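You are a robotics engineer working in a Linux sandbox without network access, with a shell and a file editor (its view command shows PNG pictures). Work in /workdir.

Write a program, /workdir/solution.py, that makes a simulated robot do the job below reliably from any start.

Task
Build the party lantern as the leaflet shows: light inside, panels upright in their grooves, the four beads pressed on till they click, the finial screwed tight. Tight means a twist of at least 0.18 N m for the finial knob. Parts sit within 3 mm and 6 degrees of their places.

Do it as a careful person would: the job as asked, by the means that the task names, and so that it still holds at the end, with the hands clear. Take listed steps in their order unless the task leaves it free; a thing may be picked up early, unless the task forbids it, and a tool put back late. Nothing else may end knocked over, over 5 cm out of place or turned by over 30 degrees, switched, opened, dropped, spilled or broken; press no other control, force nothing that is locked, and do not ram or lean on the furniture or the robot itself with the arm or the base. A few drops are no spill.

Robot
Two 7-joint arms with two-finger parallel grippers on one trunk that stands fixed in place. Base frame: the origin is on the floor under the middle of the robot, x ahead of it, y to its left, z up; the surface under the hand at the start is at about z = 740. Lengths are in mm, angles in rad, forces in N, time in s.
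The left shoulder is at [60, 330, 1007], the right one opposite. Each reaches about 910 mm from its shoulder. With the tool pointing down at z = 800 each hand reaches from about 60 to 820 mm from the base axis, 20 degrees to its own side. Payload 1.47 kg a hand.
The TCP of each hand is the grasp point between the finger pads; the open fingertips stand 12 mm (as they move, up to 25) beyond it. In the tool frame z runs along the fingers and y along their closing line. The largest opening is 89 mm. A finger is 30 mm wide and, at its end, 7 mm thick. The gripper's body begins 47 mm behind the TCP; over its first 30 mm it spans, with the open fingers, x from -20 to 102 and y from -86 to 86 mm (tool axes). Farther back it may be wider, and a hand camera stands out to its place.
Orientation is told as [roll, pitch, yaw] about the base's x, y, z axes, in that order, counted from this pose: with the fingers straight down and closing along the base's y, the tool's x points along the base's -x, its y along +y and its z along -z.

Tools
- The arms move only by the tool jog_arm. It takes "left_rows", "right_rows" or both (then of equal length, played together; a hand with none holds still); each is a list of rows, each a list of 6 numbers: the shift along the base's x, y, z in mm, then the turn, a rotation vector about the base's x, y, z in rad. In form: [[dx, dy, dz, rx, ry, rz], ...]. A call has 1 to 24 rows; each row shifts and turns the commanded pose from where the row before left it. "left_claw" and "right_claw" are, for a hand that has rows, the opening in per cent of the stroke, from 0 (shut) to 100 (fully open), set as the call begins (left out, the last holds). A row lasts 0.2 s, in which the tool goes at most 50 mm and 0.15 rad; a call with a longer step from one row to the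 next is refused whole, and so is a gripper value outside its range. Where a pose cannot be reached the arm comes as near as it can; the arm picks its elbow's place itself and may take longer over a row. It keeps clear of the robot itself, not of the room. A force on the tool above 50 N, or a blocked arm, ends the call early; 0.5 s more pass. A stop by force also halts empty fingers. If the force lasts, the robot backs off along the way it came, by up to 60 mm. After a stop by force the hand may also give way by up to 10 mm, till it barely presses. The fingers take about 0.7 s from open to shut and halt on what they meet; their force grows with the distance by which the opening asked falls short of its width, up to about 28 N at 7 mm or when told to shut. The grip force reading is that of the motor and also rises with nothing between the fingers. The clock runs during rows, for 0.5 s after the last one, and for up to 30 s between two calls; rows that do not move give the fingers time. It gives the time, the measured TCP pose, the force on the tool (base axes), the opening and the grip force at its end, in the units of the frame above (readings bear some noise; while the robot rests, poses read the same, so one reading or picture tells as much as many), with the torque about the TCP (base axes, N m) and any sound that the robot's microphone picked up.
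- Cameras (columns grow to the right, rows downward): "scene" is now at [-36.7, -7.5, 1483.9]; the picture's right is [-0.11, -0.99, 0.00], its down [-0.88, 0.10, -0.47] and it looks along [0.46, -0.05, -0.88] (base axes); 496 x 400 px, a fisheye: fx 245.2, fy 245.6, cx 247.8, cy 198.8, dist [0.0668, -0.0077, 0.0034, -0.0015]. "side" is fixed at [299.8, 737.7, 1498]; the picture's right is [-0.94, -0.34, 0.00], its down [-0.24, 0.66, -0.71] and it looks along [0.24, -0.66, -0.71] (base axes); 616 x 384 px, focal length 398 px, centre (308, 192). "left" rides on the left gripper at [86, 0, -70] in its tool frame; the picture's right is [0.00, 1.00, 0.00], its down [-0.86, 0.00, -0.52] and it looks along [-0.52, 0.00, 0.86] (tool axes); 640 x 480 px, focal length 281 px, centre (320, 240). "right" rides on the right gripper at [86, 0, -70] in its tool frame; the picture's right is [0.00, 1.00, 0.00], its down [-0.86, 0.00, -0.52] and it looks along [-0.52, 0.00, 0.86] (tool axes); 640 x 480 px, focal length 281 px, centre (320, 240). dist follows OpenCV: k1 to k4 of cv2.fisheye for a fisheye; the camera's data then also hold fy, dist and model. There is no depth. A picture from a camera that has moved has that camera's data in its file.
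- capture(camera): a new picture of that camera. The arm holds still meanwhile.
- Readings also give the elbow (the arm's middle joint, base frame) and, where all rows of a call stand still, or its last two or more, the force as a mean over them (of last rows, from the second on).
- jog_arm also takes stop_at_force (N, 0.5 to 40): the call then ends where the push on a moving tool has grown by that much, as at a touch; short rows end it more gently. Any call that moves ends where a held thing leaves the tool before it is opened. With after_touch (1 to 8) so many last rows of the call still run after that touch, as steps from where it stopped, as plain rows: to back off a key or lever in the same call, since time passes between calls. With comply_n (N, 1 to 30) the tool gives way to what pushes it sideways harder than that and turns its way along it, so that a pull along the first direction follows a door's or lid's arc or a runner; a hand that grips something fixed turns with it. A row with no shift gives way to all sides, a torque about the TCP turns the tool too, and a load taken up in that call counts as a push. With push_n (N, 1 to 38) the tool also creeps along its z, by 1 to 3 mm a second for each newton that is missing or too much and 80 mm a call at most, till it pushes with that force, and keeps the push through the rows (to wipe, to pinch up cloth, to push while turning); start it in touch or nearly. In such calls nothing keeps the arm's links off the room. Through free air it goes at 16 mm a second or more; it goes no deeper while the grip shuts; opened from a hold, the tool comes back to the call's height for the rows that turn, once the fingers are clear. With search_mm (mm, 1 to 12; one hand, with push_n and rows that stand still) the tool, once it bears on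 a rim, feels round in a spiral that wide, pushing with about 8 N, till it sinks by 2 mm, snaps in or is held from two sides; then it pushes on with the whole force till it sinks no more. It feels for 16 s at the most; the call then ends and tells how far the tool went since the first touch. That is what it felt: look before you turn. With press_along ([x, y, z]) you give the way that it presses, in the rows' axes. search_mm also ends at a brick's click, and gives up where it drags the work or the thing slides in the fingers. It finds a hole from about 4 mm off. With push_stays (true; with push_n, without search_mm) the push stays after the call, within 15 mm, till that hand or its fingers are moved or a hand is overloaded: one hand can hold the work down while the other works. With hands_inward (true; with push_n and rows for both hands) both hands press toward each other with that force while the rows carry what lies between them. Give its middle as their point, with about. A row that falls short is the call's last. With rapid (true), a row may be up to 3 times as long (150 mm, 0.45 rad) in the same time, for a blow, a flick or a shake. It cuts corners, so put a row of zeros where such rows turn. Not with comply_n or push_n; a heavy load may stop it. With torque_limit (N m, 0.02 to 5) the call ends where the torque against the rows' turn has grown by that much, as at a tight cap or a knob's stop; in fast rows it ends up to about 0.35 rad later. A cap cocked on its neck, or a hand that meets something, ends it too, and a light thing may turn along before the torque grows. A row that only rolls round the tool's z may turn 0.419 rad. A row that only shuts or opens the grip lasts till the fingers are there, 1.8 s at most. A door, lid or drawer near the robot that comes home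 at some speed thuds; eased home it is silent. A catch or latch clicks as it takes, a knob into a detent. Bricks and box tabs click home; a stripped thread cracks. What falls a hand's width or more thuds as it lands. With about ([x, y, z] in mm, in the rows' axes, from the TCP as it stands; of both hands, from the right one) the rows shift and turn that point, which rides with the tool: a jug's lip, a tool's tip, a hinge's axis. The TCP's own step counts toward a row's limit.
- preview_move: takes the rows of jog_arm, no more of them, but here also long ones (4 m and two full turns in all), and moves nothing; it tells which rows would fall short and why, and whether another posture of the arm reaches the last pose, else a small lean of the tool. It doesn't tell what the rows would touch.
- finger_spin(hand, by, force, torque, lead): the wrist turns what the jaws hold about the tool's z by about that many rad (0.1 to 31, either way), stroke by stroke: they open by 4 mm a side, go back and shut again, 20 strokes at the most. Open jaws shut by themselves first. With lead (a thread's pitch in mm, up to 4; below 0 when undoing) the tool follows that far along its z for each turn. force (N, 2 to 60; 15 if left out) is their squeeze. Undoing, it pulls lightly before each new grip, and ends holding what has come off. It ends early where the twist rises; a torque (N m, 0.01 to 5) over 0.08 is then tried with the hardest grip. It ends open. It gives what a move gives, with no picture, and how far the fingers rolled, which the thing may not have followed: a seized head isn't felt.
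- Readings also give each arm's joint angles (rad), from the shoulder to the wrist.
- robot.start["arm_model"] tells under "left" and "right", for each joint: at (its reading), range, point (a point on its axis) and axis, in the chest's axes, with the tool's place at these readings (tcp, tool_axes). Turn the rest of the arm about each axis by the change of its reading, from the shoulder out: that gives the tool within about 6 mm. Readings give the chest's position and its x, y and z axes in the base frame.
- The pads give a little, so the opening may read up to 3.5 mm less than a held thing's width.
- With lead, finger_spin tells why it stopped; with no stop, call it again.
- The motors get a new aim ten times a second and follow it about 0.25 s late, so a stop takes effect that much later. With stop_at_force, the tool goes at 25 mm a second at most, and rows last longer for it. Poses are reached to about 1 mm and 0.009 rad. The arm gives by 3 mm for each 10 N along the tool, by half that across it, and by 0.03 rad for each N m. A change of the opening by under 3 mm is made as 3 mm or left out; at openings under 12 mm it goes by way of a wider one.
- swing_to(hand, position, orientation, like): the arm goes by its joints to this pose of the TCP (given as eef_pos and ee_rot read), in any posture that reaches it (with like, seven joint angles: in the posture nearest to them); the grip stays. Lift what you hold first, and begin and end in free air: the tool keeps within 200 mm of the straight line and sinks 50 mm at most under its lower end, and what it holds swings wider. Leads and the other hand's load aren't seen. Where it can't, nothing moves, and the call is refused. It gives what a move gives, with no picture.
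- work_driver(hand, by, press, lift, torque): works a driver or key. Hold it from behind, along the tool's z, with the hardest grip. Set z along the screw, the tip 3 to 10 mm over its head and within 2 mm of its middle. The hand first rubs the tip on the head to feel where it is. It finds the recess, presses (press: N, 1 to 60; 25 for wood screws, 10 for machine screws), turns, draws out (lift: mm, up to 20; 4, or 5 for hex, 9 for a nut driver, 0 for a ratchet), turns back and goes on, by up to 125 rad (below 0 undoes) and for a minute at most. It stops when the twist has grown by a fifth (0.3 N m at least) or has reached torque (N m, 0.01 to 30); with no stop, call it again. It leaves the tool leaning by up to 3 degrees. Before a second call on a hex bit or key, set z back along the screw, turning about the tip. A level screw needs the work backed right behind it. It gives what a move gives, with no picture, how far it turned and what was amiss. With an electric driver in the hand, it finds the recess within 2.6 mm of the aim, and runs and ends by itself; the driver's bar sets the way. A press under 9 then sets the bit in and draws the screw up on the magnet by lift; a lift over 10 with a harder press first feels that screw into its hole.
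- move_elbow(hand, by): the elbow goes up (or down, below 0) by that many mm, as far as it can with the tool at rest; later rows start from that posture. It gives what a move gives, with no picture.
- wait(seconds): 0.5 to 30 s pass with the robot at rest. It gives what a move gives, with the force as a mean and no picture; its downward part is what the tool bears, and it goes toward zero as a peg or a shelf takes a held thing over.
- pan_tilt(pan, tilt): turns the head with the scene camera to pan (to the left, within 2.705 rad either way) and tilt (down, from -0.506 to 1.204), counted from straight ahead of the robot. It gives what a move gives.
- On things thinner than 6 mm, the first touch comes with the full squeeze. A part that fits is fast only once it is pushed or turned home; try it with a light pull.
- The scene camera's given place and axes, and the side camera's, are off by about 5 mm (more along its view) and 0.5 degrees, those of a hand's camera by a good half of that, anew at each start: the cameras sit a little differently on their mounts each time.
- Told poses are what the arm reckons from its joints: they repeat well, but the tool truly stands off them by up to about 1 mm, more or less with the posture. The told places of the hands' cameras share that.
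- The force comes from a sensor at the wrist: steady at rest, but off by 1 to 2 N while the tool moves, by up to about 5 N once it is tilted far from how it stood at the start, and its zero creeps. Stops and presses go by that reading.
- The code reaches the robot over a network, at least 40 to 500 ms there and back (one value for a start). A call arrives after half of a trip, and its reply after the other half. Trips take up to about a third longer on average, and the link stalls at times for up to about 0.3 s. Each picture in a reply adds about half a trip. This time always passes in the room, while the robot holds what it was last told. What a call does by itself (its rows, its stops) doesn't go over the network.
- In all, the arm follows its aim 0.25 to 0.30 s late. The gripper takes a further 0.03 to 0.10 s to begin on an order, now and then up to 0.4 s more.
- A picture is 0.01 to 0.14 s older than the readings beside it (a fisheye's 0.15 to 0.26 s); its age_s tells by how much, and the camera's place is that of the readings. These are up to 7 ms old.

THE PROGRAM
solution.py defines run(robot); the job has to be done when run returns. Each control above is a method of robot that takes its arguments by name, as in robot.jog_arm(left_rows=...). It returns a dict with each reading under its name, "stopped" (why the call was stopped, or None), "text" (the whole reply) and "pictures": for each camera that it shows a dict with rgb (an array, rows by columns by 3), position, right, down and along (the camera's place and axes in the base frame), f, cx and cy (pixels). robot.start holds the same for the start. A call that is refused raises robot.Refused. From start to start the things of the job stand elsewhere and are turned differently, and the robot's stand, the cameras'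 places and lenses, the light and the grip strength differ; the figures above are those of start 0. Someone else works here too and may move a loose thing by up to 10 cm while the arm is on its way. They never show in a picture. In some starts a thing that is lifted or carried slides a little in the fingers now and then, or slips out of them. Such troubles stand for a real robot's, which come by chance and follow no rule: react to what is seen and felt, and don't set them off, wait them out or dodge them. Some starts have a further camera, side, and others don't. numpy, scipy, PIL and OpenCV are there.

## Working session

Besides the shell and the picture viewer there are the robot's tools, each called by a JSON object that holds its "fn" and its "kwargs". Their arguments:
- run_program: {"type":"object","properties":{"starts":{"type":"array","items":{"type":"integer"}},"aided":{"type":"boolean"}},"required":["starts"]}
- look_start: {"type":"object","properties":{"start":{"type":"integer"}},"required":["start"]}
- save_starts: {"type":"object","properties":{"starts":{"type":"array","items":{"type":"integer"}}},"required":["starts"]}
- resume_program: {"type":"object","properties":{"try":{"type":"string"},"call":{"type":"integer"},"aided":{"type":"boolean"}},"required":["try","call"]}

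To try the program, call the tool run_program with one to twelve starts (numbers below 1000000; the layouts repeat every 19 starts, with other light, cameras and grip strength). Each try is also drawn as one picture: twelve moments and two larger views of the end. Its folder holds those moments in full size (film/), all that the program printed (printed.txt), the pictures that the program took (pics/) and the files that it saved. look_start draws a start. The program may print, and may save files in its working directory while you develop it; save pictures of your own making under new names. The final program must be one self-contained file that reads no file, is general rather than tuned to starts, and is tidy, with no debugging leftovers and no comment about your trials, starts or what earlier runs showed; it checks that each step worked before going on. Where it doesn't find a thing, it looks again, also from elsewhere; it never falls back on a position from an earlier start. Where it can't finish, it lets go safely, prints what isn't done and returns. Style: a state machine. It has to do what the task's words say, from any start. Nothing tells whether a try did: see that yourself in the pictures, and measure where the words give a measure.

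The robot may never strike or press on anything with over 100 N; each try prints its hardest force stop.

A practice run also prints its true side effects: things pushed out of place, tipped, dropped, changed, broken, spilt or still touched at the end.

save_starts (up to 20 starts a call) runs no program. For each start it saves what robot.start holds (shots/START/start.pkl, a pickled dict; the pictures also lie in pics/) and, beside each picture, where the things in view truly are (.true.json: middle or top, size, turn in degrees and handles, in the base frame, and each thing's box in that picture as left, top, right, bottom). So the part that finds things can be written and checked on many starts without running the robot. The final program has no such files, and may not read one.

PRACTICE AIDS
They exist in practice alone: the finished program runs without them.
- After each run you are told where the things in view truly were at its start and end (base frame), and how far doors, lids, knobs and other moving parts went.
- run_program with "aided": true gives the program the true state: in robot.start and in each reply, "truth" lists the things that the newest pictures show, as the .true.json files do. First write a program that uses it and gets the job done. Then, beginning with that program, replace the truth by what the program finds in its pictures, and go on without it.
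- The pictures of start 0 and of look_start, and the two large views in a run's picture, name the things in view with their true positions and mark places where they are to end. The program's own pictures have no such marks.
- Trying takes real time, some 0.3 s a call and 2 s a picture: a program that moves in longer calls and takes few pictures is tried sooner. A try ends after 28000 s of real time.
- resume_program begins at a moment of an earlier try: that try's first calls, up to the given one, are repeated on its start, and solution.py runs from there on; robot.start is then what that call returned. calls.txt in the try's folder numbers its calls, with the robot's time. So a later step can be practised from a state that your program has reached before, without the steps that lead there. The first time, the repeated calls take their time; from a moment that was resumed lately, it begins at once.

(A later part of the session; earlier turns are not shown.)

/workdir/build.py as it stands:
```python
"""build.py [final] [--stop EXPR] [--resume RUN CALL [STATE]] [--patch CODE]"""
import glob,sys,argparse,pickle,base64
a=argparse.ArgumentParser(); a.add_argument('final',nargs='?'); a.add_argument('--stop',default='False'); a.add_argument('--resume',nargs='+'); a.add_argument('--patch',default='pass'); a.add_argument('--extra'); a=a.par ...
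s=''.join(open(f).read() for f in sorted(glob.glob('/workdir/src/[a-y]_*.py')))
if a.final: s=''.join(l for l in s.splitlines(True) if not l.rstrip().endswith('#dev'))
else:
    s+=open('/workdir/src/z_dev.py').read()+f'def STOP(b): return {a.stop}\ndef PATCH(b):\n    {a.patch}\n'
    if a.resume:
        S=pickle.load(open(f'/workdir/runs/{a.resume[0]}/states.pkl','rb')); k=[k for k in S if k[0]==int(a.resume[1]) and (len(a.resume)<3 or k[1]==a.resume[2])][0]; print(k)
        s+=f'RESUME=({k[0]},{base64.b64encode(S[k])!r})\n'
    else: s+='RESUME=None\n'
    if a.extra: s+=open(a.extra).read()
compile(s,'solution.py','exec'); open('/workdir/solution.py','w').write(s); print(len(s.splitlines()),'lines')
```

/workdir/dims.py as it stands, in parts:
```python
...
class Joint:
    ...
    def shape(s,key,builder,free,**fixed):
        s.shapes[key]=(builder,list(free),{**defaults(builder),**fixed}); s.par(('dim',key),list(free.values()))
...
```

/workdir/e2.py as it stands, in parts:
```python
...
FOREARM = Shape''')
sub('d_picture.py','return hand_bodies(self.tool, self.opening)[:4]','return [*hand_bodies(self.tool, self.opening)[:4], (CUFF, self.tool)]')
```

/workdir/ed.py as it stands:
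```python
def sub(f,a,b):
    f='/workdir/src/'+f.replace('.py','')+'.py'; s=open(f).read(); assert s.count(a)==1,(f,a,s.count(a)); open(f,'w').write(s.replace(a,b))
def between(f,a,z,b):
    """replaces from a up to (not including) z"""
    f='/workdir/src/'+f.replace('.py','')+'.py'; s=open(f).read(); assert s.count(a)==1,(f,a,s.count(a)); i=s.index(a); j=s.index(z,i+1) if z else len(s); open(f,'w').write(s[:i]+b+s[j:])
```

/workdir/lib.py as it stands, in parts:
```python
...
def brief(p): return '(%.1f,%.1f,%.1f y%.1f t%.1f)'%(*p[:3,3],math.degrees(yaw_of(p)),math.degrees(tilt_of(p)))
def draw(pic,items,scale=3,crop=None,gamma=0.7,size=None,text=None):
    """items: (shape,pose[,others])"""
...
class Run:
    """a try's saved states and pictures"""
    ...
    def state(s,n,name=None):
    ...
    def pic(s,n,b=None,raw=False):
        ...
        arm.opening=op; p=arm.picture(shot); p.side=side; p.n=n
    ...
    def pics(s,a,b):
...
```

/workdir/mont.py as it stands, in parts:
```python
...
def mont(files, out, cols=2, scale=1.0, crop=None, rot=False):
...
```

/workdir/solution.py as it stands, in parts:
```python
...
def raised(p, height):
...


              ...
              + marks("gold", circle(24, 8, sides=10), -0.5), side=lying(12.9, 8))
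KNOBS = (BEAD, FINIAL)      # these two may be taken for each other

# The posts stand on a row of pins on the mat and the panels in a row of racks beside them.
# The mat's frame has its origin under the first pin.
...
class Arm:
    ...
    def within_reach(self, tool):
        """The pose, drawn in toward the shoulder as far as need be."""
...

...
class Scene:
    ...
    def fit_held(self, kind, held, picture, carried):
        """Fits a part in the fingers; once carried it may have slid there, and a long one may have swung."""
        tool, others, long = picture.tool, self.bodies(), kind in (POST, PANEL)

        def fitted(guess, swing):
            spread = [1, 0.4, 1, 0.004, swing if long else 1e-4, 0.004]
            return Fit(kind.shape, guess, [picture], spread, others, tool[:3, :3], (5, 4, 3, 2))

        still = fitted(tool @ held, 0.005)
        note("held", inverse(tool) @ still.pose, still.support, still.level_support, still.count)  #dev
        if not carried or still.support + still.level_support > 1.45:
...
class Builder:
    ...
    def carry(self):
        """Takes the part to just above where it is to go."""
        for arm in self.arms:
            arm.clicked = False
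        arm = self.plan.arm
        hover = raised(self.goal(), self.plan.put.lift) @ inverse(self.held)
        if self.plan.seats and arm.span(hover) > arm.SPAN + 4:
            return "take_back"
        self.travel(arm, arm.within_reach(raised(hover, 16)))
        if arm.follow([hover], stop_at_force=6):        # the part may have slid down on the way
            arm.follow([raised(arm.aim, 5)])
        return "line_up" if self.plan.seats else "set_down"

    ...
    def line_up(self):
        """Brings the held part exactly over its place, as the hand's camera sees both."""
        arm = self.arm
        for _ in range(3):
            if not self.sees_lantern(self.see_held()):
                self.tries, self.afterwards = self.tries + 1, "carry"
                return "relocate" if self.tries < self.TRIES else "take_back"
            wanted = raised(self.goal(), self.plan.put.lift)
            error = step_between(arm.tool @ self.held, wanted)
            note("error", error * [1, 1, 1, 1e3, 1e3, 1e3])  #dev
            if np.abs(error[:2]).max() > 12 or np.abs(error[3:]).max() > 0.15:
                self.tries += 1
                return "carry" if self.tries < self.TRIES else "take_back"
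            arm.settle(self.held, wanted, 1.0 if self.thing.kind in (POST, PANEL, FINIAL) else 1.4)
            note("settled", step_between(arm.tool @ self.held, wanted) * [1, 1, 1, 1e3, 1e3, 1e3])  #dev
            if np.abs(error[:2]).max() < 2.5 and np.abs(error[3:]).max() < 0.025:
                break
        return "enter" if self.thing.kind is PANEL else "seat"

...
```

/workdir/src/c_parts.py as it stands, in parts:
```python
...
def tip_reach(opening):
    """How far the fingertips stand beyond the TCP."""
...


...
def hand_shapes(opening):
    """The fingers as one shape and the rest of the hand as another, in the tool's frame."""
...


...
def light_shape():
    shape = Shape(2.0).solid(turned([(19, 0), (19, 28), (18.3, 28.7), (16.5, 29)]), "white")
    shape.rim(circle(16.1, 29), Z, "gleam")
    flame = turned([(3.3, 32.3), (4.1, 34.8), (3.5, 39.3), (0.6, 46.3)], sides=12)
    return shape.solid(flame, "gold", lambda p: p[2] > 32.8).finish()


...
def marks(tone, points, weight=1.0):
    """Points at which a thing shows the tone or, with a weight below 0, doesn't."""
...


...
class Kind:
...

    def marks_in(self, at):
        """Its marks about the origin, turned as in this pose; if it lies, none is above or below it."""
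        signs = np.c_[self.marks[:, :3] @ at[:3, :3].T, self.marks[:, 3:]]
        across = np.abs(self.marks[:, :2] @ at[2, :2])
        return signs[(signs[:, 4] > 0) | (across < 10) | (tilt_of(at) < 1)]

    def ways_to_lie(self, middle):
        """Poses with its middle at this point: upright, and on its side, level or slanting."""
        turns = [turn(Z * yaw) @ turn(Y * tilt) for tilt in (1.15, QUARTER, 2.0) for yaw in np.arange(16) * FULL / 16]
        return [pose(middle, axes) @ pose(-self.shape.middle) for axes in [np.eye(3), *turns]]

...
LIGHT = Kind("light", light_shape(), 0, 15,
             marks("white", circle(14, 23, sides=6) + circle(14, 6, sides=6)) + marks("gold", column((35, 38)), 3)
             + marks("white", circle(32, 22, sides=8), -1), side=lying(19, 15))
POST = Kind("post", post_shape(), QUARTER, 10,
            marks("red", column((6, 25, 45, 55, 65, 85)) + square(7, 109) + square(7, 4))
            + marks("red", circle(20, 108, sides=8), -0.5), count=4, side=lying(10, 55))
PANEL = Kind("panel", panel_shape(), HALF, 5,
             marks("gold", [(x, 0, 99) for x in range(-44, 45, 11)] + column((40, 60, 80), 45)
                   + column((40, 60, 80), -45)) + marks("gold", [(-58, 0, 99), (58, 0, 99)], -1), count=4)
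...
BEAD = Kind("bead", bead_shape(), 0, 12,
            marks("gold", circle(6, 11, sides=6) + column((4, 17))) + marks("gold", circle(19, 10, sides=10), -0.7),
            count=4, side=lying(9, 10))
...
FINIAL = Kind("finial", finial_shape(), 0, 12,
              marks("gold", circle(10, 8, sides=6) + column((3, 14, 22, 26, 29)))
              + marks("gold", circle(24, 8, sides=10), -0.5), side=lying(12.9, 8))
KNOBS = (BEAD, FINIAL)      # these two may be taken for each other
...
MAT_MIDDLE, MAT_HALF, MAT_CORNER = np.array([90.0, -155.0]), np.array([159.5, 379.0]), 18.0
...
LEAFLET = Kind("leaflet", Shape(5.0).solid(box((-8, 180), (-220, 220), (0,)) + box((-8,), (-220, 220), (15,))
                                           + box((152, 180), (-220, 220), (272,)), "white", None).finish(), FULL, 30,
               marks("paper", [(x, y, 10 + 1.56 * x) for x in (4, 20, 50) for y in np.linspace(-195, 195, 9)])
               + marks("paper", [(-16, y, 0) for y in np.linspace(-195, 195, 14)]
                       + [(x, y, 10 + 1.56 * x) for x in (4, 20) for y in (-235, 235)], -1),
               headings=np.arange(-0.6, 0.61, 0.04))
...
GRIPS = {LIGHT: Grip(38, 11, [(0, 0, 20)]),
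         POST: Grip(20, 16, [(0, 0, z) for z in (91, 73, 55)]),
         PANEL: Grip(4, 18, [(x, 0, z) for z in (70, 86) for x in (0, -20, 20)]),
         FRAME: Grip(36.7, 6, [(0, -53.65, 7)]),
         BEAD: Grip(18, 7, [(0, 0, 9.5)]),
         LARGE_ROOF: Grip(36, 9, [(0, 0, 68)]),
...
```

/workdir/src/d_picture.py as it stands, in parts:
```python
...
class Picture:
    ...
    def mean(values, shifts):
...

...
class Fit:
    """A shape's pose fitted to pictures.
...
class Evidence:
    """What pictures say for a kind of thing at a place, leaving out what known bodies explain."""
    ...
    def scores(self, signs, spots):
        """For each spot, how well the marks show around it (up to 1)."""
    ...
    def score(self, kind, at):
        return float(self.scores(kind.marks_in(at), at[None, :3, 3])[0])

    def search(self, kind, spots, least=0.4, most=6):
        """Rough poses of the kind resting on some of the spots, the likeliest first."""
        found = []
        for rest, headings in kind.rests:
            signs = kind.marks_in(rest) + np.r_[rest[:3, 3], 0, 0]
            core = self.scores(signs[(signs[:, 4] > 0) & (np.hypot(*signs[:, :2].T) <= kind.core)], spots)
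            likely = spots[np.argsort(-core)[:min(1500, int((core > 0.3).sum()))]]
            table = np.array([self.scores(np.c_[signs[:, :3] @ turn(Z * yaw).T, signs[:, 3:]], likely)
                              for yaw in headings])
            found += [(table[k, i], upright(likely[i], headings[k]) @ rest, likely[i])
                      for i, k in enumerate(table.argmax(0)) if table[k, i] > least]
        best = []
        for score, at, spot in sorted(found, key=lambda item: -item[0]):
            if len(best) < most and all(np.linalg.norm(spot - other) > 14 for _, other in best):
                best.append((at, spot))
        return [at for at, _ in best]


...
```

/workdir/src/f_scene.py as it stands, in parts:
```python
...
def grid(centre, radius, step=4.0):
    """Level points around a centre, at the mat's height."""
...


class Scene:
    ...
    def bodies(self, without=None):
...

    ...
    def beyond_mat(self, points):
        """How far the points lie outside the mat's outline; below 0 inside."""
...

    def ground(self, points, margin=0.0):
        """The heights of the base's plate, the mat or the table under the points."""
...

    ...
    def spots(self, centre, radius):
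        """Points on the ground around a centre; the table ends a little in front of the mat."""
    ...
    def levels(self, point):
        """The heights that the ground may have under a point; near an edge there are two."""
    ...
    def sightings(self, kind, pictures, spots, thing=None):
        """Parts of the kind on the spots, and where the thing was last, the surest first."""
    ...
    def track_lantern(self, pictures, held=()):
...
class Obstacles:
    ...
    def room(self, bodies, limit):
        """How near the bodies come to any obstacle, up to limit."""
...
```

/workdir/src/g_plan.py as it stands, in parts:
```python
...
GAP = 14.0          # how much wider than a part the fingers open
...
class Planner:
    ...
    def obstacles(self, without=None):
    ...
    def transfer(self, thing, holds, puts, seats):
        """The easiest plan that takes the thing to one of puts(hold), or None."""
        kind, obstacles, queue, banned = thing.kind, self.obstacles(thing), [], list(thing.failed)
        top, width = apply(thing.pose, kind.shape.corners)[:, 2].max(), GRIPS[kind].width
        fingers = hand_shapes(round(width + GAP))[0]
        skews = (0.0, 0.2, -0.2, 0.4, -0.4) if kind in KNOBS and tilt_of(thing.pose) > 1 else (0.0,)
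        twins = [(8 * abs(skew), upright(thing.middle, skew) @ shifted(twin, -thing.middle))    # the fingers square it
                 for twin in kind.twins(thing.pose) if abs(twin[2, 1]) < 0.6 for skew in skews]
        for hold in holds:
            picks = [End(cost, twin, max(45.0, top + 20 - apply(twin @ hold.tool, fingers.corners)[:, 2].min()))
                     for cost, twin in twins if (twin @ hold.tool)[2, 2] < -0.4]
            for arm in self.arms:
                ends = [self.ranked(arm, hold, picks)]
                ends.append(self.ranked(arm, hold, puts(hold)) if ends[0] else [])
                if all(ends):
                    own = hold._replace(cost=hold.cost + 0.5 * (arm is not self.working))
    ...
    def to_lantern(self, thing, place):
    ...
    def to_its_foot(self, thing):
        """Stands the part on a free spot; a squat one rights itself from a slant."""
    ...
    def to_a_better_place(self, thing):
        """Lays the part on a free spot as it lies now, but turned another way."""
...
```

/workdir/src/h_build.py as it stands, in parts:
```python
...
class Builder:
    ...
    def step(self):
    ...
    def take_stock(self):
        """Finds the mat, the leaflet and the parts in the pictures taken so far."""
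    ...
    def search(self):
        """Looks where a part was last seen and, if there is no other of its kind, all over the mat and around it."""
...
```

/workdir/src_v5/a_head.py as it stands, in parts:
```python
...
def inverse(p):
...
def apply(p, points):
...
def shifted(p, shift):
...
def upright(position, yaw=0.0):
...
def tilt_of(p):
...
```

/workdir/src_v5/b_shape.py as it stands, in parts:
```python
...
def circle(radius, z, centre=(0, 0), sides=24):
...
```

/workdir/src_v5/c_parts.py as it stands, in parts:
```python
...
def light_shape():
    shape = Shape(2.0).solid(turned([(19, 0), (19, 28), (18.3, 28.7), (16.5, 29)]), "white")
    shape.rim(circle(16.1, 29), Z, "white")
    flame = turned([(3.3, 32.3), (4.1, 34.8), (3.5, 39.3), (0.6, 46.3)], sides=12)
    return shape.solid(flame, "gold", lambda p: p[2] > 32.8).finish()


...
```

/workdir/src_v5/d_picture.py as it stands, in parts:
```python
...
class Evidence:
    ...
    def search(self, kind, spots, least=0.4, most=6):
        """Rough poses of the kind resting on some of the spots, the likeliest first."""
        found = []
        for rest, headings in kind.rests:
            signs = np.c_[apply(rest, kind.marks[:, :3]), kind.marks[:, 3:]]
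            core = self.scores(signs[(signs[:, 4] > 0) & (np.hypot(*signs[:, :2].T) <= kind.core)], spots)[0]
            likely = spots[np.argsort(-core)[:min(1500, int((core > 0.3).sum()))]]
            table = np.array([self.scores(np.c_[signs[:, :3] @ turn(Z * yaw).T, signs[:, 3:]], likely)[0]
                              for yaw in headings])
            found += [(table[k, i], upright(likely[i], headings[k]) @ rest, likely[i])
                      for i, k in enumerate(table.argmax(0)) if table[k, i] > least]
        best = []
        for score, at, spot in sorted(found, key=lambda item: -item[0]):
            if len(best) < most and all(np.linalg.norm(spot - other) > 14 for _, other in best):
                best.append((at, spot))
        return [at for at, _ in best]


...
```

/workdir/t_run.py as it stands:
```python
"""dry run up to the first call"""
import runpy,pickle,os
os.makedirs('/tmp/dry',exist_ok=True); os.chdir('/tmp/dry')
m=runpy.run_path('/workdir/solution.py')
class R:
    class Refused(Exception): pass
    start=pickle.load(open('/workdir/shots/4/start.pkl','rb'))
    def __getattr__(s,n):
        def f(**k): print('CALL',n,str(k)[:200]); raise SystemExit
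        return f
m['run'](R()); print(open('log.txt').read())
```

```bash
cd /workdir; sed -i 's/shape.rim(circle(16.1, 29), Z, "gleam")/shape.rim(circle(16.1, 29), Z, "white")/' src/c_parts.py; K=light python3 t19.py '017_*' '018_*' '014_*' | cut -c1-200;  sed -i 's/shape.rim(circle(16.1, 29), Z, "white")/shape.rim(circle(16.1, 29), Z, "gleam")/' src/c_parts.py; cat > t18.py <<'E'
from lib import *
ims=[]
for name,n in (('017_start36',47),('018_start4',45),('017_start27',35),('018_start8',35)):
    r=Run(name); b=r.state(n-1); p=r.pic(n,b)
    if b.state=='check' or n>40:
        b=r.state(n,'check'); b.scene.track_lantern([p]); at=b.scene.base@b.step.place
    else: at=b.thing.pose
    f=Fit(LIGHT.shape,at,[p],[.5,.5,3,.01,.01,.02],b.scene.bodies(b.thing))
    ims.append(draw(p,[(LIGHT.shape,f.pose,b.scene.bodies(b.thing))],size=400,gamma=1,text='%s %d %.2f'%(name,p.n,f.support)))
mont(ims,'v/a.png',4)
E
python3 t18.py
```

```text
approach  light   n 45 med 0.86 (was 0.86) low: 0.40<0.40 n138<138 018/3:102 0.40<0.40 n140<140 018/3:72 0.68<0.68 n137<137 018/8:45 0.69<0.41 n63<117 017/24:134
      worst change 0.90<0.90 n116<116 017/24:207 0.68<0.68 n137<137 018/8:45
check     light   n 35 med 0.92 (was 0.91) low: 0.09<0.09 n94<94 018/1:41 0.11<0.11 n95<95 018/0:45 0.79<0.84 n81<113 017/36:47 0.79<0.83 n93<115 014/20:42
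      worst change 0.79<0.84 n81<113 017/36:47 0.79<0.83 n93<115 014/20:42
grasp     light   n 42 med 0.70 (was 0.70) low: 0.15<0.12 n130<141 017/27:35 0.22<0.22 n132<132 018/8:35 0.41<0.41 n140<140 018/8:48 0.44<0.44 n139<139 018/2:35
      worst change 0.69<0.69 n138<138 014/32:31 0.69<0.69 n139<139 014/20:31
```

View /workdir/v/a.png

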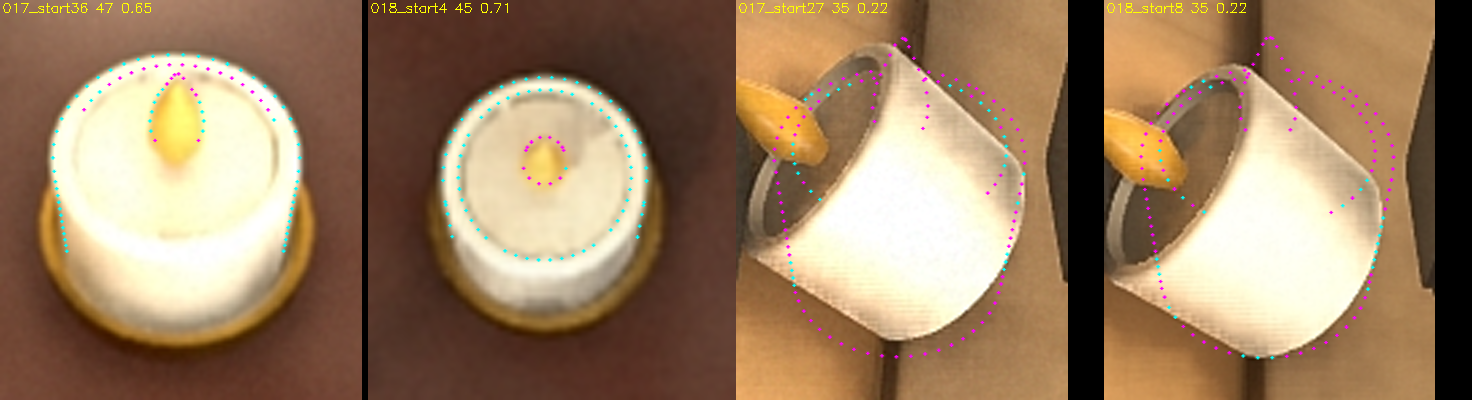

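```bash
cd /workdir; sed -i 's/shape.rim(circle(16.1, 29), Z, "gleam")/shape.rim(circle(16.1, 29), Z, "white")/' src/c_parts.py; python3 lg.py 018_start8 26 48 -w 170 | grep -v "preview\|candidate\|found\|leaflet\|store" | cut -c1-170 | head -40; cat > t18.py <<'E'
from lib import *
import glob,re
for d in sorted(glob.glob('runs/01[478]_*')):
    r=Run(d[5:])
    for k in r.S:
        if k[1]=='grasp':
            b=r.state(*k); y=abs(b.plan.pick.part[2,1])
            if y>.1: print(d[5:],k[0],b.thing.kind.name,'tilt %.0f y %.2f'%(math.degrees(tilt_of(b.thing.pose)),y))
E
python3 t18.py
```

```text
# 018_start8
27 R[-9.8 -17.9 -0 -0 0 1.6]x14 c100.00 -> t86.6 [403.6 -409.0 839.2] [0.002 0.005 -2.9] F[0.8 -0.3 -0.6] T[0.05 0.12 0] o88.9
 inspected light (417.4,-394.9,749.7 y-2.1 t28.8) 0.84 0.69 headroom 0.53
== choose call 28 clock 87 real 506 cpu 63 light 17 tries 0
 plan light right 2.09 lean 0.00 0.00 (417.2,-410.8,778.6 y179.4 t28.8) (387.6,-22.7,801.7 y-82.6 t0.1) ok
== approach call 30 clock 87 real 520 cpu 65 light 17 tries 0
31 R[13.7 -1.3 7.3 0.503 0.061 -0.277]x8 c58.43 -> t92.9 [417.1 -410.8 846.0] [-0.501 0 3.1] F[0.5 0.2 -0.8] T[0.03 0.08 0.03] o51.9
 track light (416.9,-394.8,749.5 y-1.2 t28.8) 0.86 137 moved 0.53
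== grasp call 32 clock 93 real 530 cpu 65 light 17 tries 1
33 R[-0.246 0.166 -0.002 0 0.007 0.004]x1 -> t94.6 [417.1 -410.6 845.9] [-0.501 -0.009 3.1] F[0.9 0.4 -0.8] T[0.01 0.12 0.06] o51.9
34 R[0 0 -67.7 0 0 0]x5 saf=6 -> t98.6 [417.2 -411.0 779.3] [-0.499 -0.009 3.1] F[1.0 -0.9 -0.3] T[-0.08 0.08 0.05] o51.9
 TRUTH battery light [418.0, -413.0, 764.0] y2.0 t74.0 | blossom panel [296.0, 274.0, 799.0] y-91.0 t2.0
 track light (413.1,-393.3,749.8 y8.0 t28.8) 0.22 132 moved 4.07
 TROUBLE the light is not between the fingers
== recover call 35 clock 99 real 565 cpu 65 light 17 tries 2
36 R[0 0 0 0 0 0]x1 c58.43 -> t100.2 [417.1 -410.9 779.4] [-0.499 -0.009 3.1] F[0.9 -1.7 -0.5] T[-0.06 0.07 0.05] o52.3
37 R[0 0 70.0 0 0 0]x2 -> t101.6 [416.7 -410.7 848.6] [-0.501 -0.007 3.1] F[0.7 0.5 -0.9] T[0.01 0.09 0.05] o51.9
== choose call 37 clock 102 real 597 cpu 65 light 17 tries 2
== inspect call 37 clock 102 real 597 cpu 65 light 17 tries 2
38 R[-13.9 0.655 -9.6 -0.502 -0.071 0.285]x7 c100.00 -> t103.9 [402.7 -410.0 839.4] [-0.003 0 -2.9] F[-0.4 -0.5 -0.2] T[0.07 -0.07 0] o88.9
 TRUTH battery light [418.0, -406.0, 769.0] y8.0 t26.0 | lantern post [296.0, 144.0, 804.0] y-91.0 t0.0
40 R[9.9 18.1 0 0 0 -1.6]x14 c100.00 -> t108.2 [413.7 -392.0 839.0] [0.002 0 1.8] F[0.6 -0.3 -0.4] T[0.04 0.09 0] o88.9
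 inspected light (416.9,-397.6,747.5 y-3.6 t22.6) 0.77 0.81 headroom 0.22
== choose call 41 clock 108 real 630 cpu 66 light 17 tries 2
 plan light right 1.79 lean 0.00 0.00 (417.9,-410.3,778.0 y94.4 t22.6) (387.6,-22.7,801.7 y-172.6 t0.1) ok
== approach call 43 clock 108 real 641 cpu 67 light 17 tries 2
44 R[4.9 -18.3 -2.7 0.39 0.067 -0.195]x5 c58.43 -> t113.5 [418.0 -409.9 836.7] [0 -0.393 1.6] F[0.7 0.5 -0.6] T[-0.03 0.09 0.03] o51.9
 track light (417.5,-397.8,748.0 y-7.8 t22.6) 0.68 137 moved 0.59
== grasp call 45 clock 114 real 648 cpu 67 light 17 tries 3
46 R[-0.354 -0.209 -0.002 0.001 -0.026 -0.011]x1 -> t115.2 [418.0 -410.1 836.7] [-0.025 -0.394 1.6] F[0.3 0.1 -0.9] T[0.04 0.04 0.02] o51.9
47 R[0 0 -58.3 0 0 0]x5 saf=6 -> t118.8 [417.5 -410.6 777.9] [-0.023 -0.396 1.6] F[0.8 0.4 -0.4] T[-0.02 0.11 0.05] o51.9
 track light (417.7,-395.6,748.1 y-8.3 t22.6) 0.41 140 moved 2.14
014_start19 32 light tilt 23 y 0.38
014_start21 34 light tilt 27 y 0.45
014_start25 443 finial tilt 87 y 0.26
014_start28 457 finial tilt 90 y 0.26
014_start29 421 small roof tilt 9 y 0.14
014_start32 357 small roof tilt 9 y 0.16
014_start32 380 finial tilt 90 y 0.26
017_start26 299 top frame tilt 8 y 0.14
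017_start27 32 light tilt 27 y 0.45
017_start33 403 finial tilt 90 y 0.26
017_start35 397 small roof tilt 9 y 0.14
017_start51 399 small roof tilt 9 y 0.16
017_start51 421 finial tilt 90 y 0.26
018_start0 32 light tilt 21 y 0.34
018_start12 36 light tilt 21 y 0.31
018_start2 32 light tilt 27 y 0.45
018_start3 34 light tilt 19 y 0.33
018_start8 32 light tilt 29 y 0.48
```

```bash
cd /workdir; cat > e1.py <<'E'
from ed import *
sub('g_plan','''        twins = [(8 * abs(skew), upright(thing.middle, skew) @ shifted(twin, -thing.middle))    # the fingers square it
''','''        twins = [(8 * abs(skew) + 20 * twin[2, 1] ** 2, upright(thing.middle, skew) @ shifted(twin, -thing.middle))
''')
sub('g_plan','''if kind in KNOBS and tilt_of(thing.pose) > 1 else (0.0,)
''','''if kind in KNOBS and tilt_of(thing.pose) > 1 else (0.0,)    # the fingers square it
''')
E
python3 e1.py; cat > t23.py <<'E'
"""replans saved states with the present sources"""
from lib import *
import glob,collections
class Fake:
    def preview_move(s,**k): return {'text':'ok'}
C=collections.Counter(); T=collections.defaultdict(list)
for d in sorted(sum((glob.glob('runs/'+g) for g in sys.argv[2:]),[])):
    r=Run(d[5:])
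    for k in r.S:
        if k[1]!='approach': continue
        b=r.state(*k); th=b.thing
        if th.kind.name not in sys.argv[1]: continue
        pl=b.planner; pl.hand_over_to=lambda a:None; old=b.plan
        for a in b.arms: a.robot=Fake()
        t=time.time(); p=pl.to_lantern(th,b.step.place) or pl.to_its_foot(th) or pl.to_a_better_place(th); T[th.kind.name].append(time.time()-t)
        f=lambda p:None if p is None else (round(math.degrees(p.hold.lean)),round(float(apply(p.hold.tool,Z*tip_reach(GRIPS[th.kind].width))[2])),p.seats,round(abs(p.pick.part[2,1]),1))
        C[(th.kind.name,str(f(old)),str(f(p)))]+=1
for k in sorted(C): print(*k,C[k])
print({k:(round(np.mean(v),2),round(max(v),1)) for k,v in T.items()})
E
python3 t23.py 'post panel light finial' '017_*' | sed 's/np.float64//g'
```

```text
finial (0, 2, True, (0.0)) (0, 2, True, (0.0)) 13
finial (60, 14, False, (0.3)) (70, 16, False, (0.0)) 1
finial (60, 8, False, (0.0)) (60, 8, False, (0.0)) 3
finial (70, 11, False, (0.0)) (70, 11, False, (0.0)) 1
finial (70, 16, False, (0.0)) (70, 16, False, (0.0)) 5
finial (90, 14, False, (0.0)) (90, 14, False, (0.0)) 1
finial (90, 14, False, (0.3)) (60, 8, False, (0.0)) 1
light (0, 9, True, (0.0)) (0, 9, True, (0.0)) 14
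light (0, 9, True, (0.5)) (0, 9, True, (0.0)) 1
light (10, 16, True, (0.0)) (10, 16, True, (0.0)) 1
light (30, 10, False, (0.1)) (10, 16, True, (0.2)) 1
panel (0, 52, True, (0.0)) (0, 52, True, (0.0)) 14
panel (0, 68, True, (0.0)) (0, 52, True, (0.0)) 33
panel (0, 68, True, (0.0)) (0, 68, True, (0.0)) 1
panel (10, 52, True, (0.0)) (10, 52, True, (0.0)) 1
panel (20, 70, True, (0.0)) (20, 68, True, (0.0)) 1
post (0, 78, True, (0.0)) (0, 75, True, (0.0)) 45
post (10, 78, True, (0.0)) (10, 75, True, (0.0)) 2
post (20, 79, True, (0.0)) (20, 76, True, (0.0)) 1
{'light': ((1.65), 7.1), 'post': ((0.3), 0.7), 'panel': ((0.59), 10.9), 'finial': ((1.6), 6.4)}
```

```bash
cd /workdir; cat > t18.py <<'E'
from lib import *
import glob,collections
class Fake:
    def preview_move(s,**k): return {'text':'ok'}
C=collections.Counter()
for d in sorted(glob.glob('runs/017_*'))[:6]:
    r=Run(d[5:])
    for k in r.S:
        if k[1]!='approach': continue
        b=r.state(*k); th=b.thing
        if th.kind not in (PANEL,POST): continue
        pl=b.planner; pl.hand_over_to=lambda a:None; old=b.plan
        for a in b.arms: a.robot=Fake()
        p=pl.to_lantern(th,b.step.place); ob=pl.obstacles(th); f,rest=hand_shapes(round(GRIPS[th.kind].width+GAP))
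        C[(th.kind.name,round(old.hold.cost,1),*[(round(ob.room([(f,e.part@p.hold.tool)],20)),round(ob.room([(rest,e.part@p.hold.tool)],20))) for e in (p.pick,p.put)])]+=1
for k in sorted(C): print(k,C[k])
E
python3 t18.py
```

```text
('panel', np.float64(0.0), (20, 20), (20, 20)) 9
('panel', np.float64(1.1), (20, 9), (20, 20)) 16
('panel', np.float64(1.5), (4, 5), (8, 10)) 1
('post', np.float64(0.0), (13, 11), (14, 13)) 3
('post', np.float64(0.0), (20, 20), (14, 13)) 16
('post', np.float64(0.5), (20, 13), (14, 13)) 1
('post', np.float64(0.5), (20, 20), (14, 13)) 4
```

```bash
cd /workdir; cat > t24.py <<'E'
"""take_stock again with the present sources"""
from lib import *
import glob
for d in sorted(sum((glob.glob('runs/'+g) for g in sys.argv[1:]),[])):
    r=Run(d[5:]); k=[k for k in r.S if k[1]=='take_stock'][0]; b=r.state(*k); old=r.state(k[0],'choose').scene
    b.views=r.pics(0,k[0])[-10:]; t=time.time(); b.take_stock(); out=[]
    for th in b.scene.loose[8:]:
        m=min(old.loose,key=lambda o:np.linalg.norm(o.middle-th.middle))
        if m.kind is not th.kind or np.linalg.norm(m.middle-th.middle)>2.5 or m.sure!=th.sure: out.append('NEW %s %s %s'%(th.kind.name,brief(th.pose),th.sure))
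    for th in old.loose[8:]:
        m=min(b.scene.loose,key=lambda o:np.linalg.norm(o.middle-th.middle))
        if m.kind is not th.kind or np.linalg.norm(m.middle-th.middle)>2.5 or m.sure!=th.sure: out.append('OLD %s %s %s'%(th.kind.name,brief(th.pose),th.sure))
    print(d[5:],len(old.loose),len(b.scene.loose),'%.0fs'%(time.time()-t),*out,flush=True)
E
(python3 t24.py '017_*' > v/t24a.txt &  python3 t24.py '018_*' > v/t24b.txt; wait); cat v/t24a.txt v/t24b.txt
```

```text
Still running in the background as job /tmp/bash_jobs.1000/d6915574377f (pid 8672).
```

```bash
cd /workdir; cat v/t24a.txt v/t24b.txt
```

```text
017_start24 16 17 49s NEW light (232.5,-387.1,747.7 y8.1 t20.3) False
017_start26 17 16 46s OLD light (243.2,-384.6,749.0 y-4.7 t0.0) False
017_start27 17 16 43s NEW bead (424.0,-325.9,749.0 y18.5 t0.0) True OLD light (418.4,-395.7,748.9 y15.2 t26.8) False OLD bead (423.9,-325.8,749.0 y1.9 t0.0) False
017_start33 17 16 47s OLD light (327.1,-292.7,749.0 y0.3 t0.0) True
017_start35 17 16 55s OLD light (398.0,-210.1,749.0 y-12.2 t0.0) True
017_start36 16 16 49s NEW bead (317.5,275.5,749.0 y-6.6 t0.0) True OLD light (412.9,-296.5,749.0 y-1.1 t0.0) True
017_start37 16 15 51s OLD light (320.9,-322.6,749.0 y-2.7 t0.0) True
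017_start39 17 16 56s OLD light (317.4,-346.0,749.0 y-7.6 t0.0) True
017_start48 17 16 59s OLD light (490.0,-346.8,749.0 y-5.1 t0.0) False
017_start49 16 16 55s NEW bead (308.8,290.8,758.0 y58.1 t90.0) False OLD light (372.4,-298.5,749.0 y1.8 t0.0) True
017_start51 17 16 61s OLD light (413.9,-345.5,749.0 y5.8 t0.0) True
017_start53 17 16 55s OLD light (571.7,-361.2,749.0 y-3.6 t0.0) True
018_start0 17 16 54s OLD light (373.3,-249.0,747.2 y4.4 t22.3) False
018_start1 17 16 60s NEW bead (226.5,237.1,758.0 y72.6 t90.0) False OLD light (316.2,-344.2,749.0 y-8.3 t0.0) True OLD bead (229.3,244.8,749.0 y-102.7 t0.0) False
018_start11 17 16 42s OLD light (371.0,-298.8,749.0 y-11.0 t0.0) True
018_start12 16 16 50s
018_start14 17 16 59s OLD light (328.9,-293.1,749.0 y0.5 t0.0) True
018_start2 17 16 54s OLD light (359.0,-332.2,748.0 y11.4 t25.2) False
018_start3 17 16 58s OLD light (286.3,-373.0,746.1 y11.2 t18.7) False
018_start4 17 16 56s OLD light (460.3,-374.5,749.0 y0.5 t0.0) False
018_start6 17 16 63s OLD light (414.8,-310.2,749.0 y2.9 t0.0) False
018_start7 17 16 59s NEW bead (282.4,167.3,758.0 y-125.3 t90.0) False OLD light (244.0,-381.7,749.0 y-6.1 t0.0) False OLD bead (275.6,162.1,749.0 y-3.7 t0.0) True
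018_start8 17 16 59s OLD light (417.7,-395.4,748.6 y-2.4 t26.1) False
018_start9 17 16 65s OLD light (380.1,-298.3,749.0 y-9.8 t0.0) True
```

```bash
cd /workdir; cat > t18.py <<'E'
import lib
from lib import *
def nt(*a):
    if a[0]=='candidate': print('     cand',a[1],brief(a[2]),brief(a[3]),'%.2f %d %.2f'%a[4:])
lib.note=nt
for name in ('017_start33','017_start53'):
    r=Run(name); k=[k for k in r.S if k[1]=='take_stock'][0]; sc=r.state(k[0],'choose').scene
    L=[t for t in sc.loose if t.kind is LIGHT][0]; sc.loose=[t for t in sc.loose if t.kind not in (LIGHT,BEAD,FINIAL)]
    ps=r.pics(0,k[0])[-10:]; print(name,brief(L.pose),Evidence(ps,sc.bodies()).score(LIGHT,L.pose))
    sc.sightings(LIGHT,ps,sc.spots(apply(sc.mat,(*MAT_MIDDLE,0)),520))
E
python3 t18.py
```

```text
017_start33 (327.1,-292.7,749.0 y0.3 t0.0) 0.5858408045001537
     cand light (675.1,46.0,759.0 y0.0 t90.0) (675.1,46.0,759.0 y0.0 t90.0) 0.00 0 0.87
     cand light (669.1,-93.5,759.0 y30.0 t90.0) (669.1,-93.5,759.0 y30.0 t90.0) 0.00 0 0.84
     cand light (671.1,122.0,759.0 y0.0 t90.0) (671.1,122.0,759.0 y0.0 t90.0) 0.00 0 0.84
     cand light (671.1,102.0,759.0 y0.0 t90.0) (671.1,102.0,759.0 y0.0 t90.0) 0.00 0 0.83
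     cand light (675.1,62.0,759.0 y0.0 t90.0) (675.1,62.0,759.0 y0.0 t90.0) 0.00 0 0.82
017_start53 (571.7,-361.2,749.0 y-3.6 t0.0) 0.7271412538240114
     cand light (824.5,-113.6,759.0 y30.0 t90.0) (824.5,-113.6,759.0 y30.0 t90.0) 0.00 0 0.88
     cand light (832.5,-25.6,759.0 y30.0 t90.0) (832.5,-25.6,759.0 y30.0 t90.0) 0.00 0 0.88
     cand light (826.5,57.9,759.0 y0.0 t90.0) (826.5,57.9,759.0 y0.0 t90.0) 0.00 0 0.88
     cand light (820.5,82.4,759.0 y30.0 t90.0) (820.5,82.4,759.0 y30.0 t90.0) 0.00 0 0.86
     cand light (830.5,41.9,759.0 y0.0 t90.0) (830.5,41.9,759.0 y0.0 t90.0) 0.00 0 0.84
```

```bash
cd /workdir; sed -i 's/(-220, 220), (272,)), "white", None)/(-220, 220), (272,)), "paper", None)/' src/c_parts.py; cat > t25.py <<'E'
import lib,glob
from lib import *
C=[]
def nt(*a):
    if a[0]=='candidate': C.append(a)
lib.note=nt
for d in sorted(sum((glob.glob('runs/'+g) for g in sys.argv[1:]),[])):
    r=Run(d[5:]); k=[k for k in r.S if k[1]=='take_stock'][0]; sc=r.state(k[0],'choose').scene
    L=[t for t in sc.loose if t.kind is LIGHT]; sc.loose=[t for t in sc.loose if t.kind not in (LIGHT,BEAD,FINIAL)]
    if not L: continue
    ps=r.pics(0,k[0])[-10:]; C.clear(); sp=sc.spots(apply(sc.mat,(*MAT_MIDDLE,0)),520); ev=Evidence(ps,sc.bodies())
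    G=ev.search(LIGHT,sp,0.35,5)
    print(d[5:],'%.2f'%ev.score(LIGHT,L[0].pose),' '.join('%s%.2f%s'%('*' if np.linalg.norm(apply(g,LIGHT.shape.middle)-L[0].middle)<25 else '',ev.score(LIGHT,g),'L' if tilt_of(g)>1 else '') for g in G),flush=True)
E
(python3 t25.py '017_*' > v/t24a.txt &  python3 t25.py '018_*' > v/t24b.txt; wait); cat v/t24a.txt v/t24b.txt
```

```text
017_start26 0.65 0.86L 0.86L 0.84L 0.83L 0.83L
017_start27 0.63 0.86L 0.86L 0.86L 0.84L 0.82L
017_start33 0.59 0.87L 0.84L 0.84L 0.80L 0.79L
017_start35 0.57 0.88L 0.88L 0.88L 0.87L 0.86L
017_start36 0.76 0.89L 0.87L 0.85L 0.84L 0.82L
017_start37 0.69 0.85L 0.84L 0.82L 0.82L 0.79L
017_start39 0.71 0.86L 0.85L 0.84L 0.84L 0.83L
017_start48 0.69 0.85L 0.83L 0.82L 0.82L 0.82L
017_start49 0.54 0.88L 0.86L 0.83L 0.83L 0.82L
017_start51 0.64 0.88L 0.87L 0.86L 0.86L 0.84L
017_start53 0.73 0.88L 0.88L 0.88L 0.84L 0.83L
018_start0 0.56 0.86L 0.86L 0.86L 0.85L 0.84L
018_start1 0.71 0.85L 0.85L 0.84L 0.82L 0.82L
018_start11 0.63 0.86L 0.86L 0.86L 0.86L 0.84L
018_start14 0.66 0.86L 0.84L 0.80L 0.80L 0.78L
018_start2 0.56 0.88L 0.85L 0.83L 0.82L 0.79L
018_start3 0.52 0.87L 0.86L 0.84L 0.82L 0.80L
018_start4 0.72 0.88L 0.86L 0.85L 0.84L 0.83L
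018_start6 0.59 0.80L 0.80L 0.79L 0.79L 0.79L
018_start7 0.59 0.86L 0.82L 0.81L 0.79L 0.79L
018_start8 0.65 0.88L 0.85L 0.84L 0.82L 0.82L
018_start9 0.73 0.86L 0.84L 0.83L 0.81L 0.79L
```

```bash
cd /workdir; cat > e1.py <<'E'
from ed import *
between('f_scene','''        """Points on the ground around a centre;''','''    def levels(''','''        """Points on the ground around a centre, between the table's front edge and the leaflet."""
        spots = grid(centre, radius)
        spots[:, 2] = self.ground(spots)
        in_front = MAT_MIDDLE[0] - MAT_HALF[0] - apply(inverse(self.mat), spots)[:, 0]
        good = (self.beyond_mat(spots) < 220) & (in_front < 60)
        for shape, at in self.fixtures:
            if shape is LEAFLET.shape:
                depth, across, _ = apply(inverse(at), spots).T
                good &= (depth < shape.low[0]) | (np.abs(across) > shape.high[1])
        return spots[good]

''')
E
python3 e1.py; sed -n '/def spots/,/def levels/p' src/f_scene.py;(python3 t25.py '017_*' > v/t24a.txt &  python3 t25.py '018_*' > v/t24b.txt; wait); cat v/t24a.txt v/t24b.txt
```

```text
    def spots(self, centre, radius):
        """Points on the ground around a centre, between the table's front edge and the leaflet."""
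        spots = grid(centre, radius)
        spots[:, 2] = self.ground(spots)
        in_front = MAT_MIDDLE[0] - MAT_HALF[0] - apply(inverse(self.mat), spots)[:, 0]
        good = (self.beyond_mat(spots) < 220) & (in_front < 60)
        for shape, at in self.fixtures:
            if shape is LEAFLET.shape:
                depth, across, _ = apply(inverse(at), spots).T
                good &= (depth < shape.low[0]) | (np.abs(across) > shape.high[1])
        return spots[good]

    def levels(self, point):
017_start26 0.65 0.86L *0.76L *0.72L 0.60L 0.50L
017_start27 0.63 0.82L 0.80L 0.79L 0.72L 0.71L
017_start33 0.59 *0.66L 0.59L 0.58L *0.58L 0.58L
017_start35 0.57 *0.63L 0.62L 0.61L 0.61L 0.60L
017_start36 0.76 0.79L 0.77L 0.74L *0.71 0.64L
017_start37 0.69 0.73L *0.70 0.69L 0.69L 0.69L
017_start39 0.71 0.69L 0.69L *0.69 0.58L *0.56L
017_start48 0.69 *0.68 0.68L 0.65L 0.60L 0.60L
017_start49 0.54 0.77L 0.68L *0.67L 0.67L 0.66L
017_start51 0.64 *0.68L 0.67L 0.63L *0.55L *0.53L
017_start53 0.73 *0.74 0.72L 0.69L 0.65L 0.65L
018_start0 0.56 0.85L 0.84L 0.84L 0.82L 0.79L
018_start1 0.71 0.64L *0.64L *0.53L 0.52L 0.47L
018_start11 0.63 0.77L 0.77L *0.68L *0.64L 0.64L
018_start14 0.66 0.76L *0.66L 0.64L *0.57L *0.57L
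018_start2 0.56 *0.72L 0.66L 0.61L *0.58L 0.53L
018_start3 0.52 *0.67L *0.58L 0.55L 0.54L 0.50L
018_start4 0.72 *0.79L 0.77L 0.69L 0.59L 0.57L
018_start6 0.59 *0.67L *0.61L *0.49L 0.48L 0.48L
018_start7 0.59 *0.72L *0.70L 0.67L 0.60L 0.53L
018_start8 0.65 0.82L 0.80L 0.76L 0.68L 0.65L
018_start9 0.73 *0.74 0.69L 0.69L 0.69L 0.69L
```

```bash
cd /workdir; cat > e1.py <<'E'
from ed import *
between('c_parts','''    def marks_in(self, at):''','''    def ways_to_lie(''','')
sub('d_picture','''        return float(self.scores(kind.marks_in(at), at[None, :3, 3])[0])
''','''        """How well the marks show in this pose, but for those that are above or below a part that lies."""
        signs = np.c_[kind.marks[:, :3] @ at[:3, :3].T, kind.marks[:, 3:]]
        if tilt_of(at) > 1:
            signs = signs[(signs[:, 4] > 0) | (np.abs(kind.marks[:, :2] @ at[2, :2]) < 10)]
        return float(self.scores(signs, at[None, :3, 3])[0])
''')
sub('d_picture','''signs = kind.marks_in(rest) + np.r_[rest[:3, 3], 0, 0]''','''signs = np.c_[apply(rest, kind.marks[:, :3]), kind.marks[:, 3:]]''')
sub('c_parts','''marks("white", circle(14, 23, sides=6) + circle(14, 6, sides=6))''','''marks("white", circle(14, 21, sides=6) + circle(12, 10, sides=6))''')
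sub('c_parts','''marks("white", circle(32, 22, sides=8), -1)''','''marks("white", circle(32, 22, sides=8), -0.7)''')
E
python3 e1.py; sed -i "s/ev.score(LIGHT,g),'L'/float(ev.scores(np.c_[LIGHT.marks[:,:3]@g[:3,:3].T,LIGHT.marks[:,3:]],g[None,:3,3])[0]),'L'/" t25.py; (python3 t25.py '017_*' > v/t24a.txt &  python3 t25.py '018_*' > v/t24b.txt; wait); cat v/t24a.txt v/t24b.txt; python3 t22.py | cut -c1-130
```

```text
017_start26 0.70 *0.73 0.54L 0.51L 0.51L 0.47L
017_start27 0.74 0.69L *0.65L *0.64 0.59L *0.55L
017_start33 0.66 *0.68 0.54L 0.48L *0.47L 0.46L
017_start35 0.66 0.58L 0.57 *0.56 0.55L 0.54L
017_start36 0.82 *0.78 0.65 0.65L 0.63 0.58L
017_start37 0.77 *0.78 *0.50L *0.44L *0.41 *0.40L
017_start39 0.78 *0.74 0.57L *0.51L 0.48 0.45L
017_start48 0.78 *0.77 0.65L 0.53L *0.49L *0.48L
017_start49 0.63 *0.63 0.53L 0.51L 0.49L 0.48L
017_start51 0.75 *0.75 0.63L 0.58L 0.52L 0.49L
017_start53 0.80 *0.81 0.56L 0.52L 0.50L 0.50L
018_start0 0.64 *0.68 0.68L 0.67L 0.64 0.62
018_start1 0.77 *0.71 0.59L 0.54L *0.47L 0.45L
018_start11 0.70 *0.66 0.60L 0.53L 0.51L 0.49L
018_start14 0.70 *0.71 0.64L 0.55L 0.52 0.50
018_start2 0.62 *0.62L 0.57 0.55L *0.54 0.52L
018_start3 0.61 *0.67 *0.53L 0.45L 0.41L 0.41L
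018_start4 0.82 *0.81 0.69 *0.51L *0.49L 0.48L
018_start6 0.71 *0.69 0.58L *0.52L *0.46L 0.42L
018_start7 0.64 *0.65 *0.49 0.44L *0.42L 0.41L
018_start8 0.74 *0.69 *0.66L 0.59L *0.55L 0.54L
018_start9 0.78 *0.77 0.60L 0.52L 0.50L 0.47
018_start3 (315, -426, 759)
   (48,) [('(315.5,-426.5,759.0 y-93.6 t90.0)', 0.86, 0.56, True), ('(308.1,-417.5,759.0 y-175.9 t90.0)', 0.49, 0.54, True)] 1.3
   (50,) [('(315.6,-426.7,759.0 y-93.5 t90.0)', 0.84, 0.87, True), ('(315.1,-425.9,759.0 y-97.7 t90.0)', 0.45, 0.87, True)] 1.3
   (52,) [('(315.6,-426.2,760.7 y-93.4 t92.1)', 0.72, 0.86, True)] 1.5
   (52, 54) [('(315.6,-426.3,759.0 y-93.6 t90.0)', 0.79, 0.77, True)] 2.9
   (58, 60) [('(315.5,-426.3,759.0 y-93.4 t90.0)', 0.6, 0.86, True)] 2.9
018_start8 (368, -338, 768)
   (59,) [('(368.6,-321.1,768.0 y83.4 t90.0)', 0.72, 0.58, True), ('(368.6,-321.1,768.0 y83.2 t90.0)', 0.71, 0.58, True)] 1.3
   (61, 63) [('(367.1,-339.1,768.0 y-95.1 t90.0)', 0.81, 0.78, True)] 2.5
   (65,) [] 1.7
018_start1 (415, -51, 792)
   (41,) [('(413.8,-50.4,792.2 y-2.2 t0.0)', 0.92, 0.7, True), ('(413.8,-50.4,792.2 y-4.4 t0.0)', 0.91, 0.7, True)] 1.7
   (43, 45) [('(413.7,-50.6,792.2 y0.4 t0.0)', 0.81, 0.82, True), ('(413.7,-50.5,792.2 y2.0 t0.0)', 0.81, 0.82, True)] 3.7
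   (47,) [('(413.4,-50.6,792.2 y1.4 t0.0)', 0.88, 0.69, True), ('(413.4,-50.6,792.2 y1.3 t0.0)', 0.88, 0.69, True)] 2.3
   (49, 51) [('(413.6,-50.5,792.2 y-0.2 t0.0)', 0.88, 0.78, True), ('(413.6,-50.5,792.2 y0.2 t0.0)', 0.88, 0.78, True)] 4.8
018_start0 (708, 226, 764)
   (45,) [('(710.7,226.0,763.2 y5.3 t0.0)', 0.77, 0.71, True), ('(710.7,226.0,763.2 y5.0 t0.0)', 0.77, 0.71, True)] 1.2
   (51, 53) [('(711.1,225.8,763.2 y-2.7 t0.0)', 0.74, 0.59, True), ('(711.1,225.8,763.2 y-2.5 t0.0)', 0.74, 0.59, True)] 2.2
   (57, 59) [('(710.0,225.7,763.2 y13.3 t0.0)', 0.8, 0.75, True), ('(710.0,225.7,763.2 y-1.1 t0.0)', 0.8, 0.71, True)] 1.8
['(720.2,85.9,740.0 y-4.6 t0.0)'] -3.5812938738999343
```

```bash
cd /workdir; sed -i 's/marks("white", circle(32, 22, sides=8), -0.7)/marks("white", circle(32, 22, sides=8), -0.85)/' src/c_parts.py; (python3 t24.py '017_*' > v/t24a.txt &  python3 t24.py '018_*' > v/t24b.txt; wait); cat v/t24a.txt v/t24b.txt
```

```text
Still running in the background as job /tmp/bash_jobs.1000/4988c77eda1b (pid 8848).
```

```bash
cd /workdir; cat v/t24a.txt v/t24b.txt
```

```text
017_start24 16 17 60s NEW light (232.4,-387.2,747.7 y2.8 t20.2) False
017_start26 17 17 72s
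017_start27 17 17 67s NEW bead (423.9,-325.8,749.0 y0.1 t0.0) True OLD bead (423.9,-325.8,749.0 y1.9 t0.0) False
017_start33 17 17 71s
017_start35 17 17 71s
017_start36 16 17 65s NEW bead (317.5,275.5,749.0 y-6.3 t0.0) True
017_start37 16 16 75s
017_start39 17 17 79s
017_start48 17 17 79s NEW light (490.0,-346.8,749.0 y-5.6 t0.0) True OLD light (490.0,-346.8,749.0 y-5.1 t0.0) False
017_start49 16 17 73s NEW bead (312.4,296.0,749.0 y85.0 t0.0) False
017_start51 17 17 74s
017_start53 17 17 65s
018_start0 17 17 67s NEW bead (447.2,365.3,758.0 y141.2 t90.0) False OLD bead (447.2,363.1,756.0 y126.4 t66.0) False
018_start1 17 17 81s
018_start11 17 17 67s
018_start12 16 16 70s
018_start14 17 17 70s
018_start2 17 17 71s
018_start3 17 17 82s
018_start4 17 17 78s
018_start6 17 17 82s
018_start7 17 17 77s
018_start8 17 17 76s
018_start9 17 17 71s
```

```bash
cd /workdir; cat > e1.py <<'E'
from ed import *
sub('c_parts','''KNOBS = (BEAD, FINIAL)      # these two may be taken for each other
''','''KNOBS = (BEAD, FINIAL)      # these two may be taken for each other
LONG = (POST, PANEL)        # these two may slide far in the fingers, or swing there
''')
sub('f_scene','''kind in (POST, PANEL)''','''kind in LONG''')
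sub('h_build','''arm.within_reach(raised(hover, 16)))''','''arm.within_reach(raised(hover, 35 if self.thing.kind in LONG else 16)))''')
sub('h_build','''self.thing.kind in (POST, PANEL, FINIAL)''','''self.thing.kind in (*LONG, FINIAL)''')
E
python3 e1.py; python3 build.py; timeout 550 python3 t_run.py 2>&1 | tail -8 | cut -c1-200; rm -rf src_v6; cp -r src src_v6; grep -c DROPS solution.py
```

```text
2219 lines
CALL jog_arm {'right_rows': [[0.0, 0.0, 30.873760965927204, 0.0, 0.0, 0.0], [0.0, 0.0, 30.873760965927204, 0.0, 0.0, 0.0], [0.0, 0.0, 0.0, 0.0, 0.0, 0.0], [-10.89723726064642, -28.485210257191127, 0.0
stopped for development
== begin call 0 clock 0 real 0 cpu 1 light 17 tries 0
     find lantern (487.8,3.2,747.9 y28.0 t0.3) 0.90 (487.8,3.3,747.9 y28.0 t0.3) 0.89 (487.8,3.3,747.9 y28.0 t0.3) 0.90 (487.8,3.2,747.9 y28.0 t0.3) 0.90
== measure call 0 clock 0 real 1 cpu 2 light 17 tries 0

0
```

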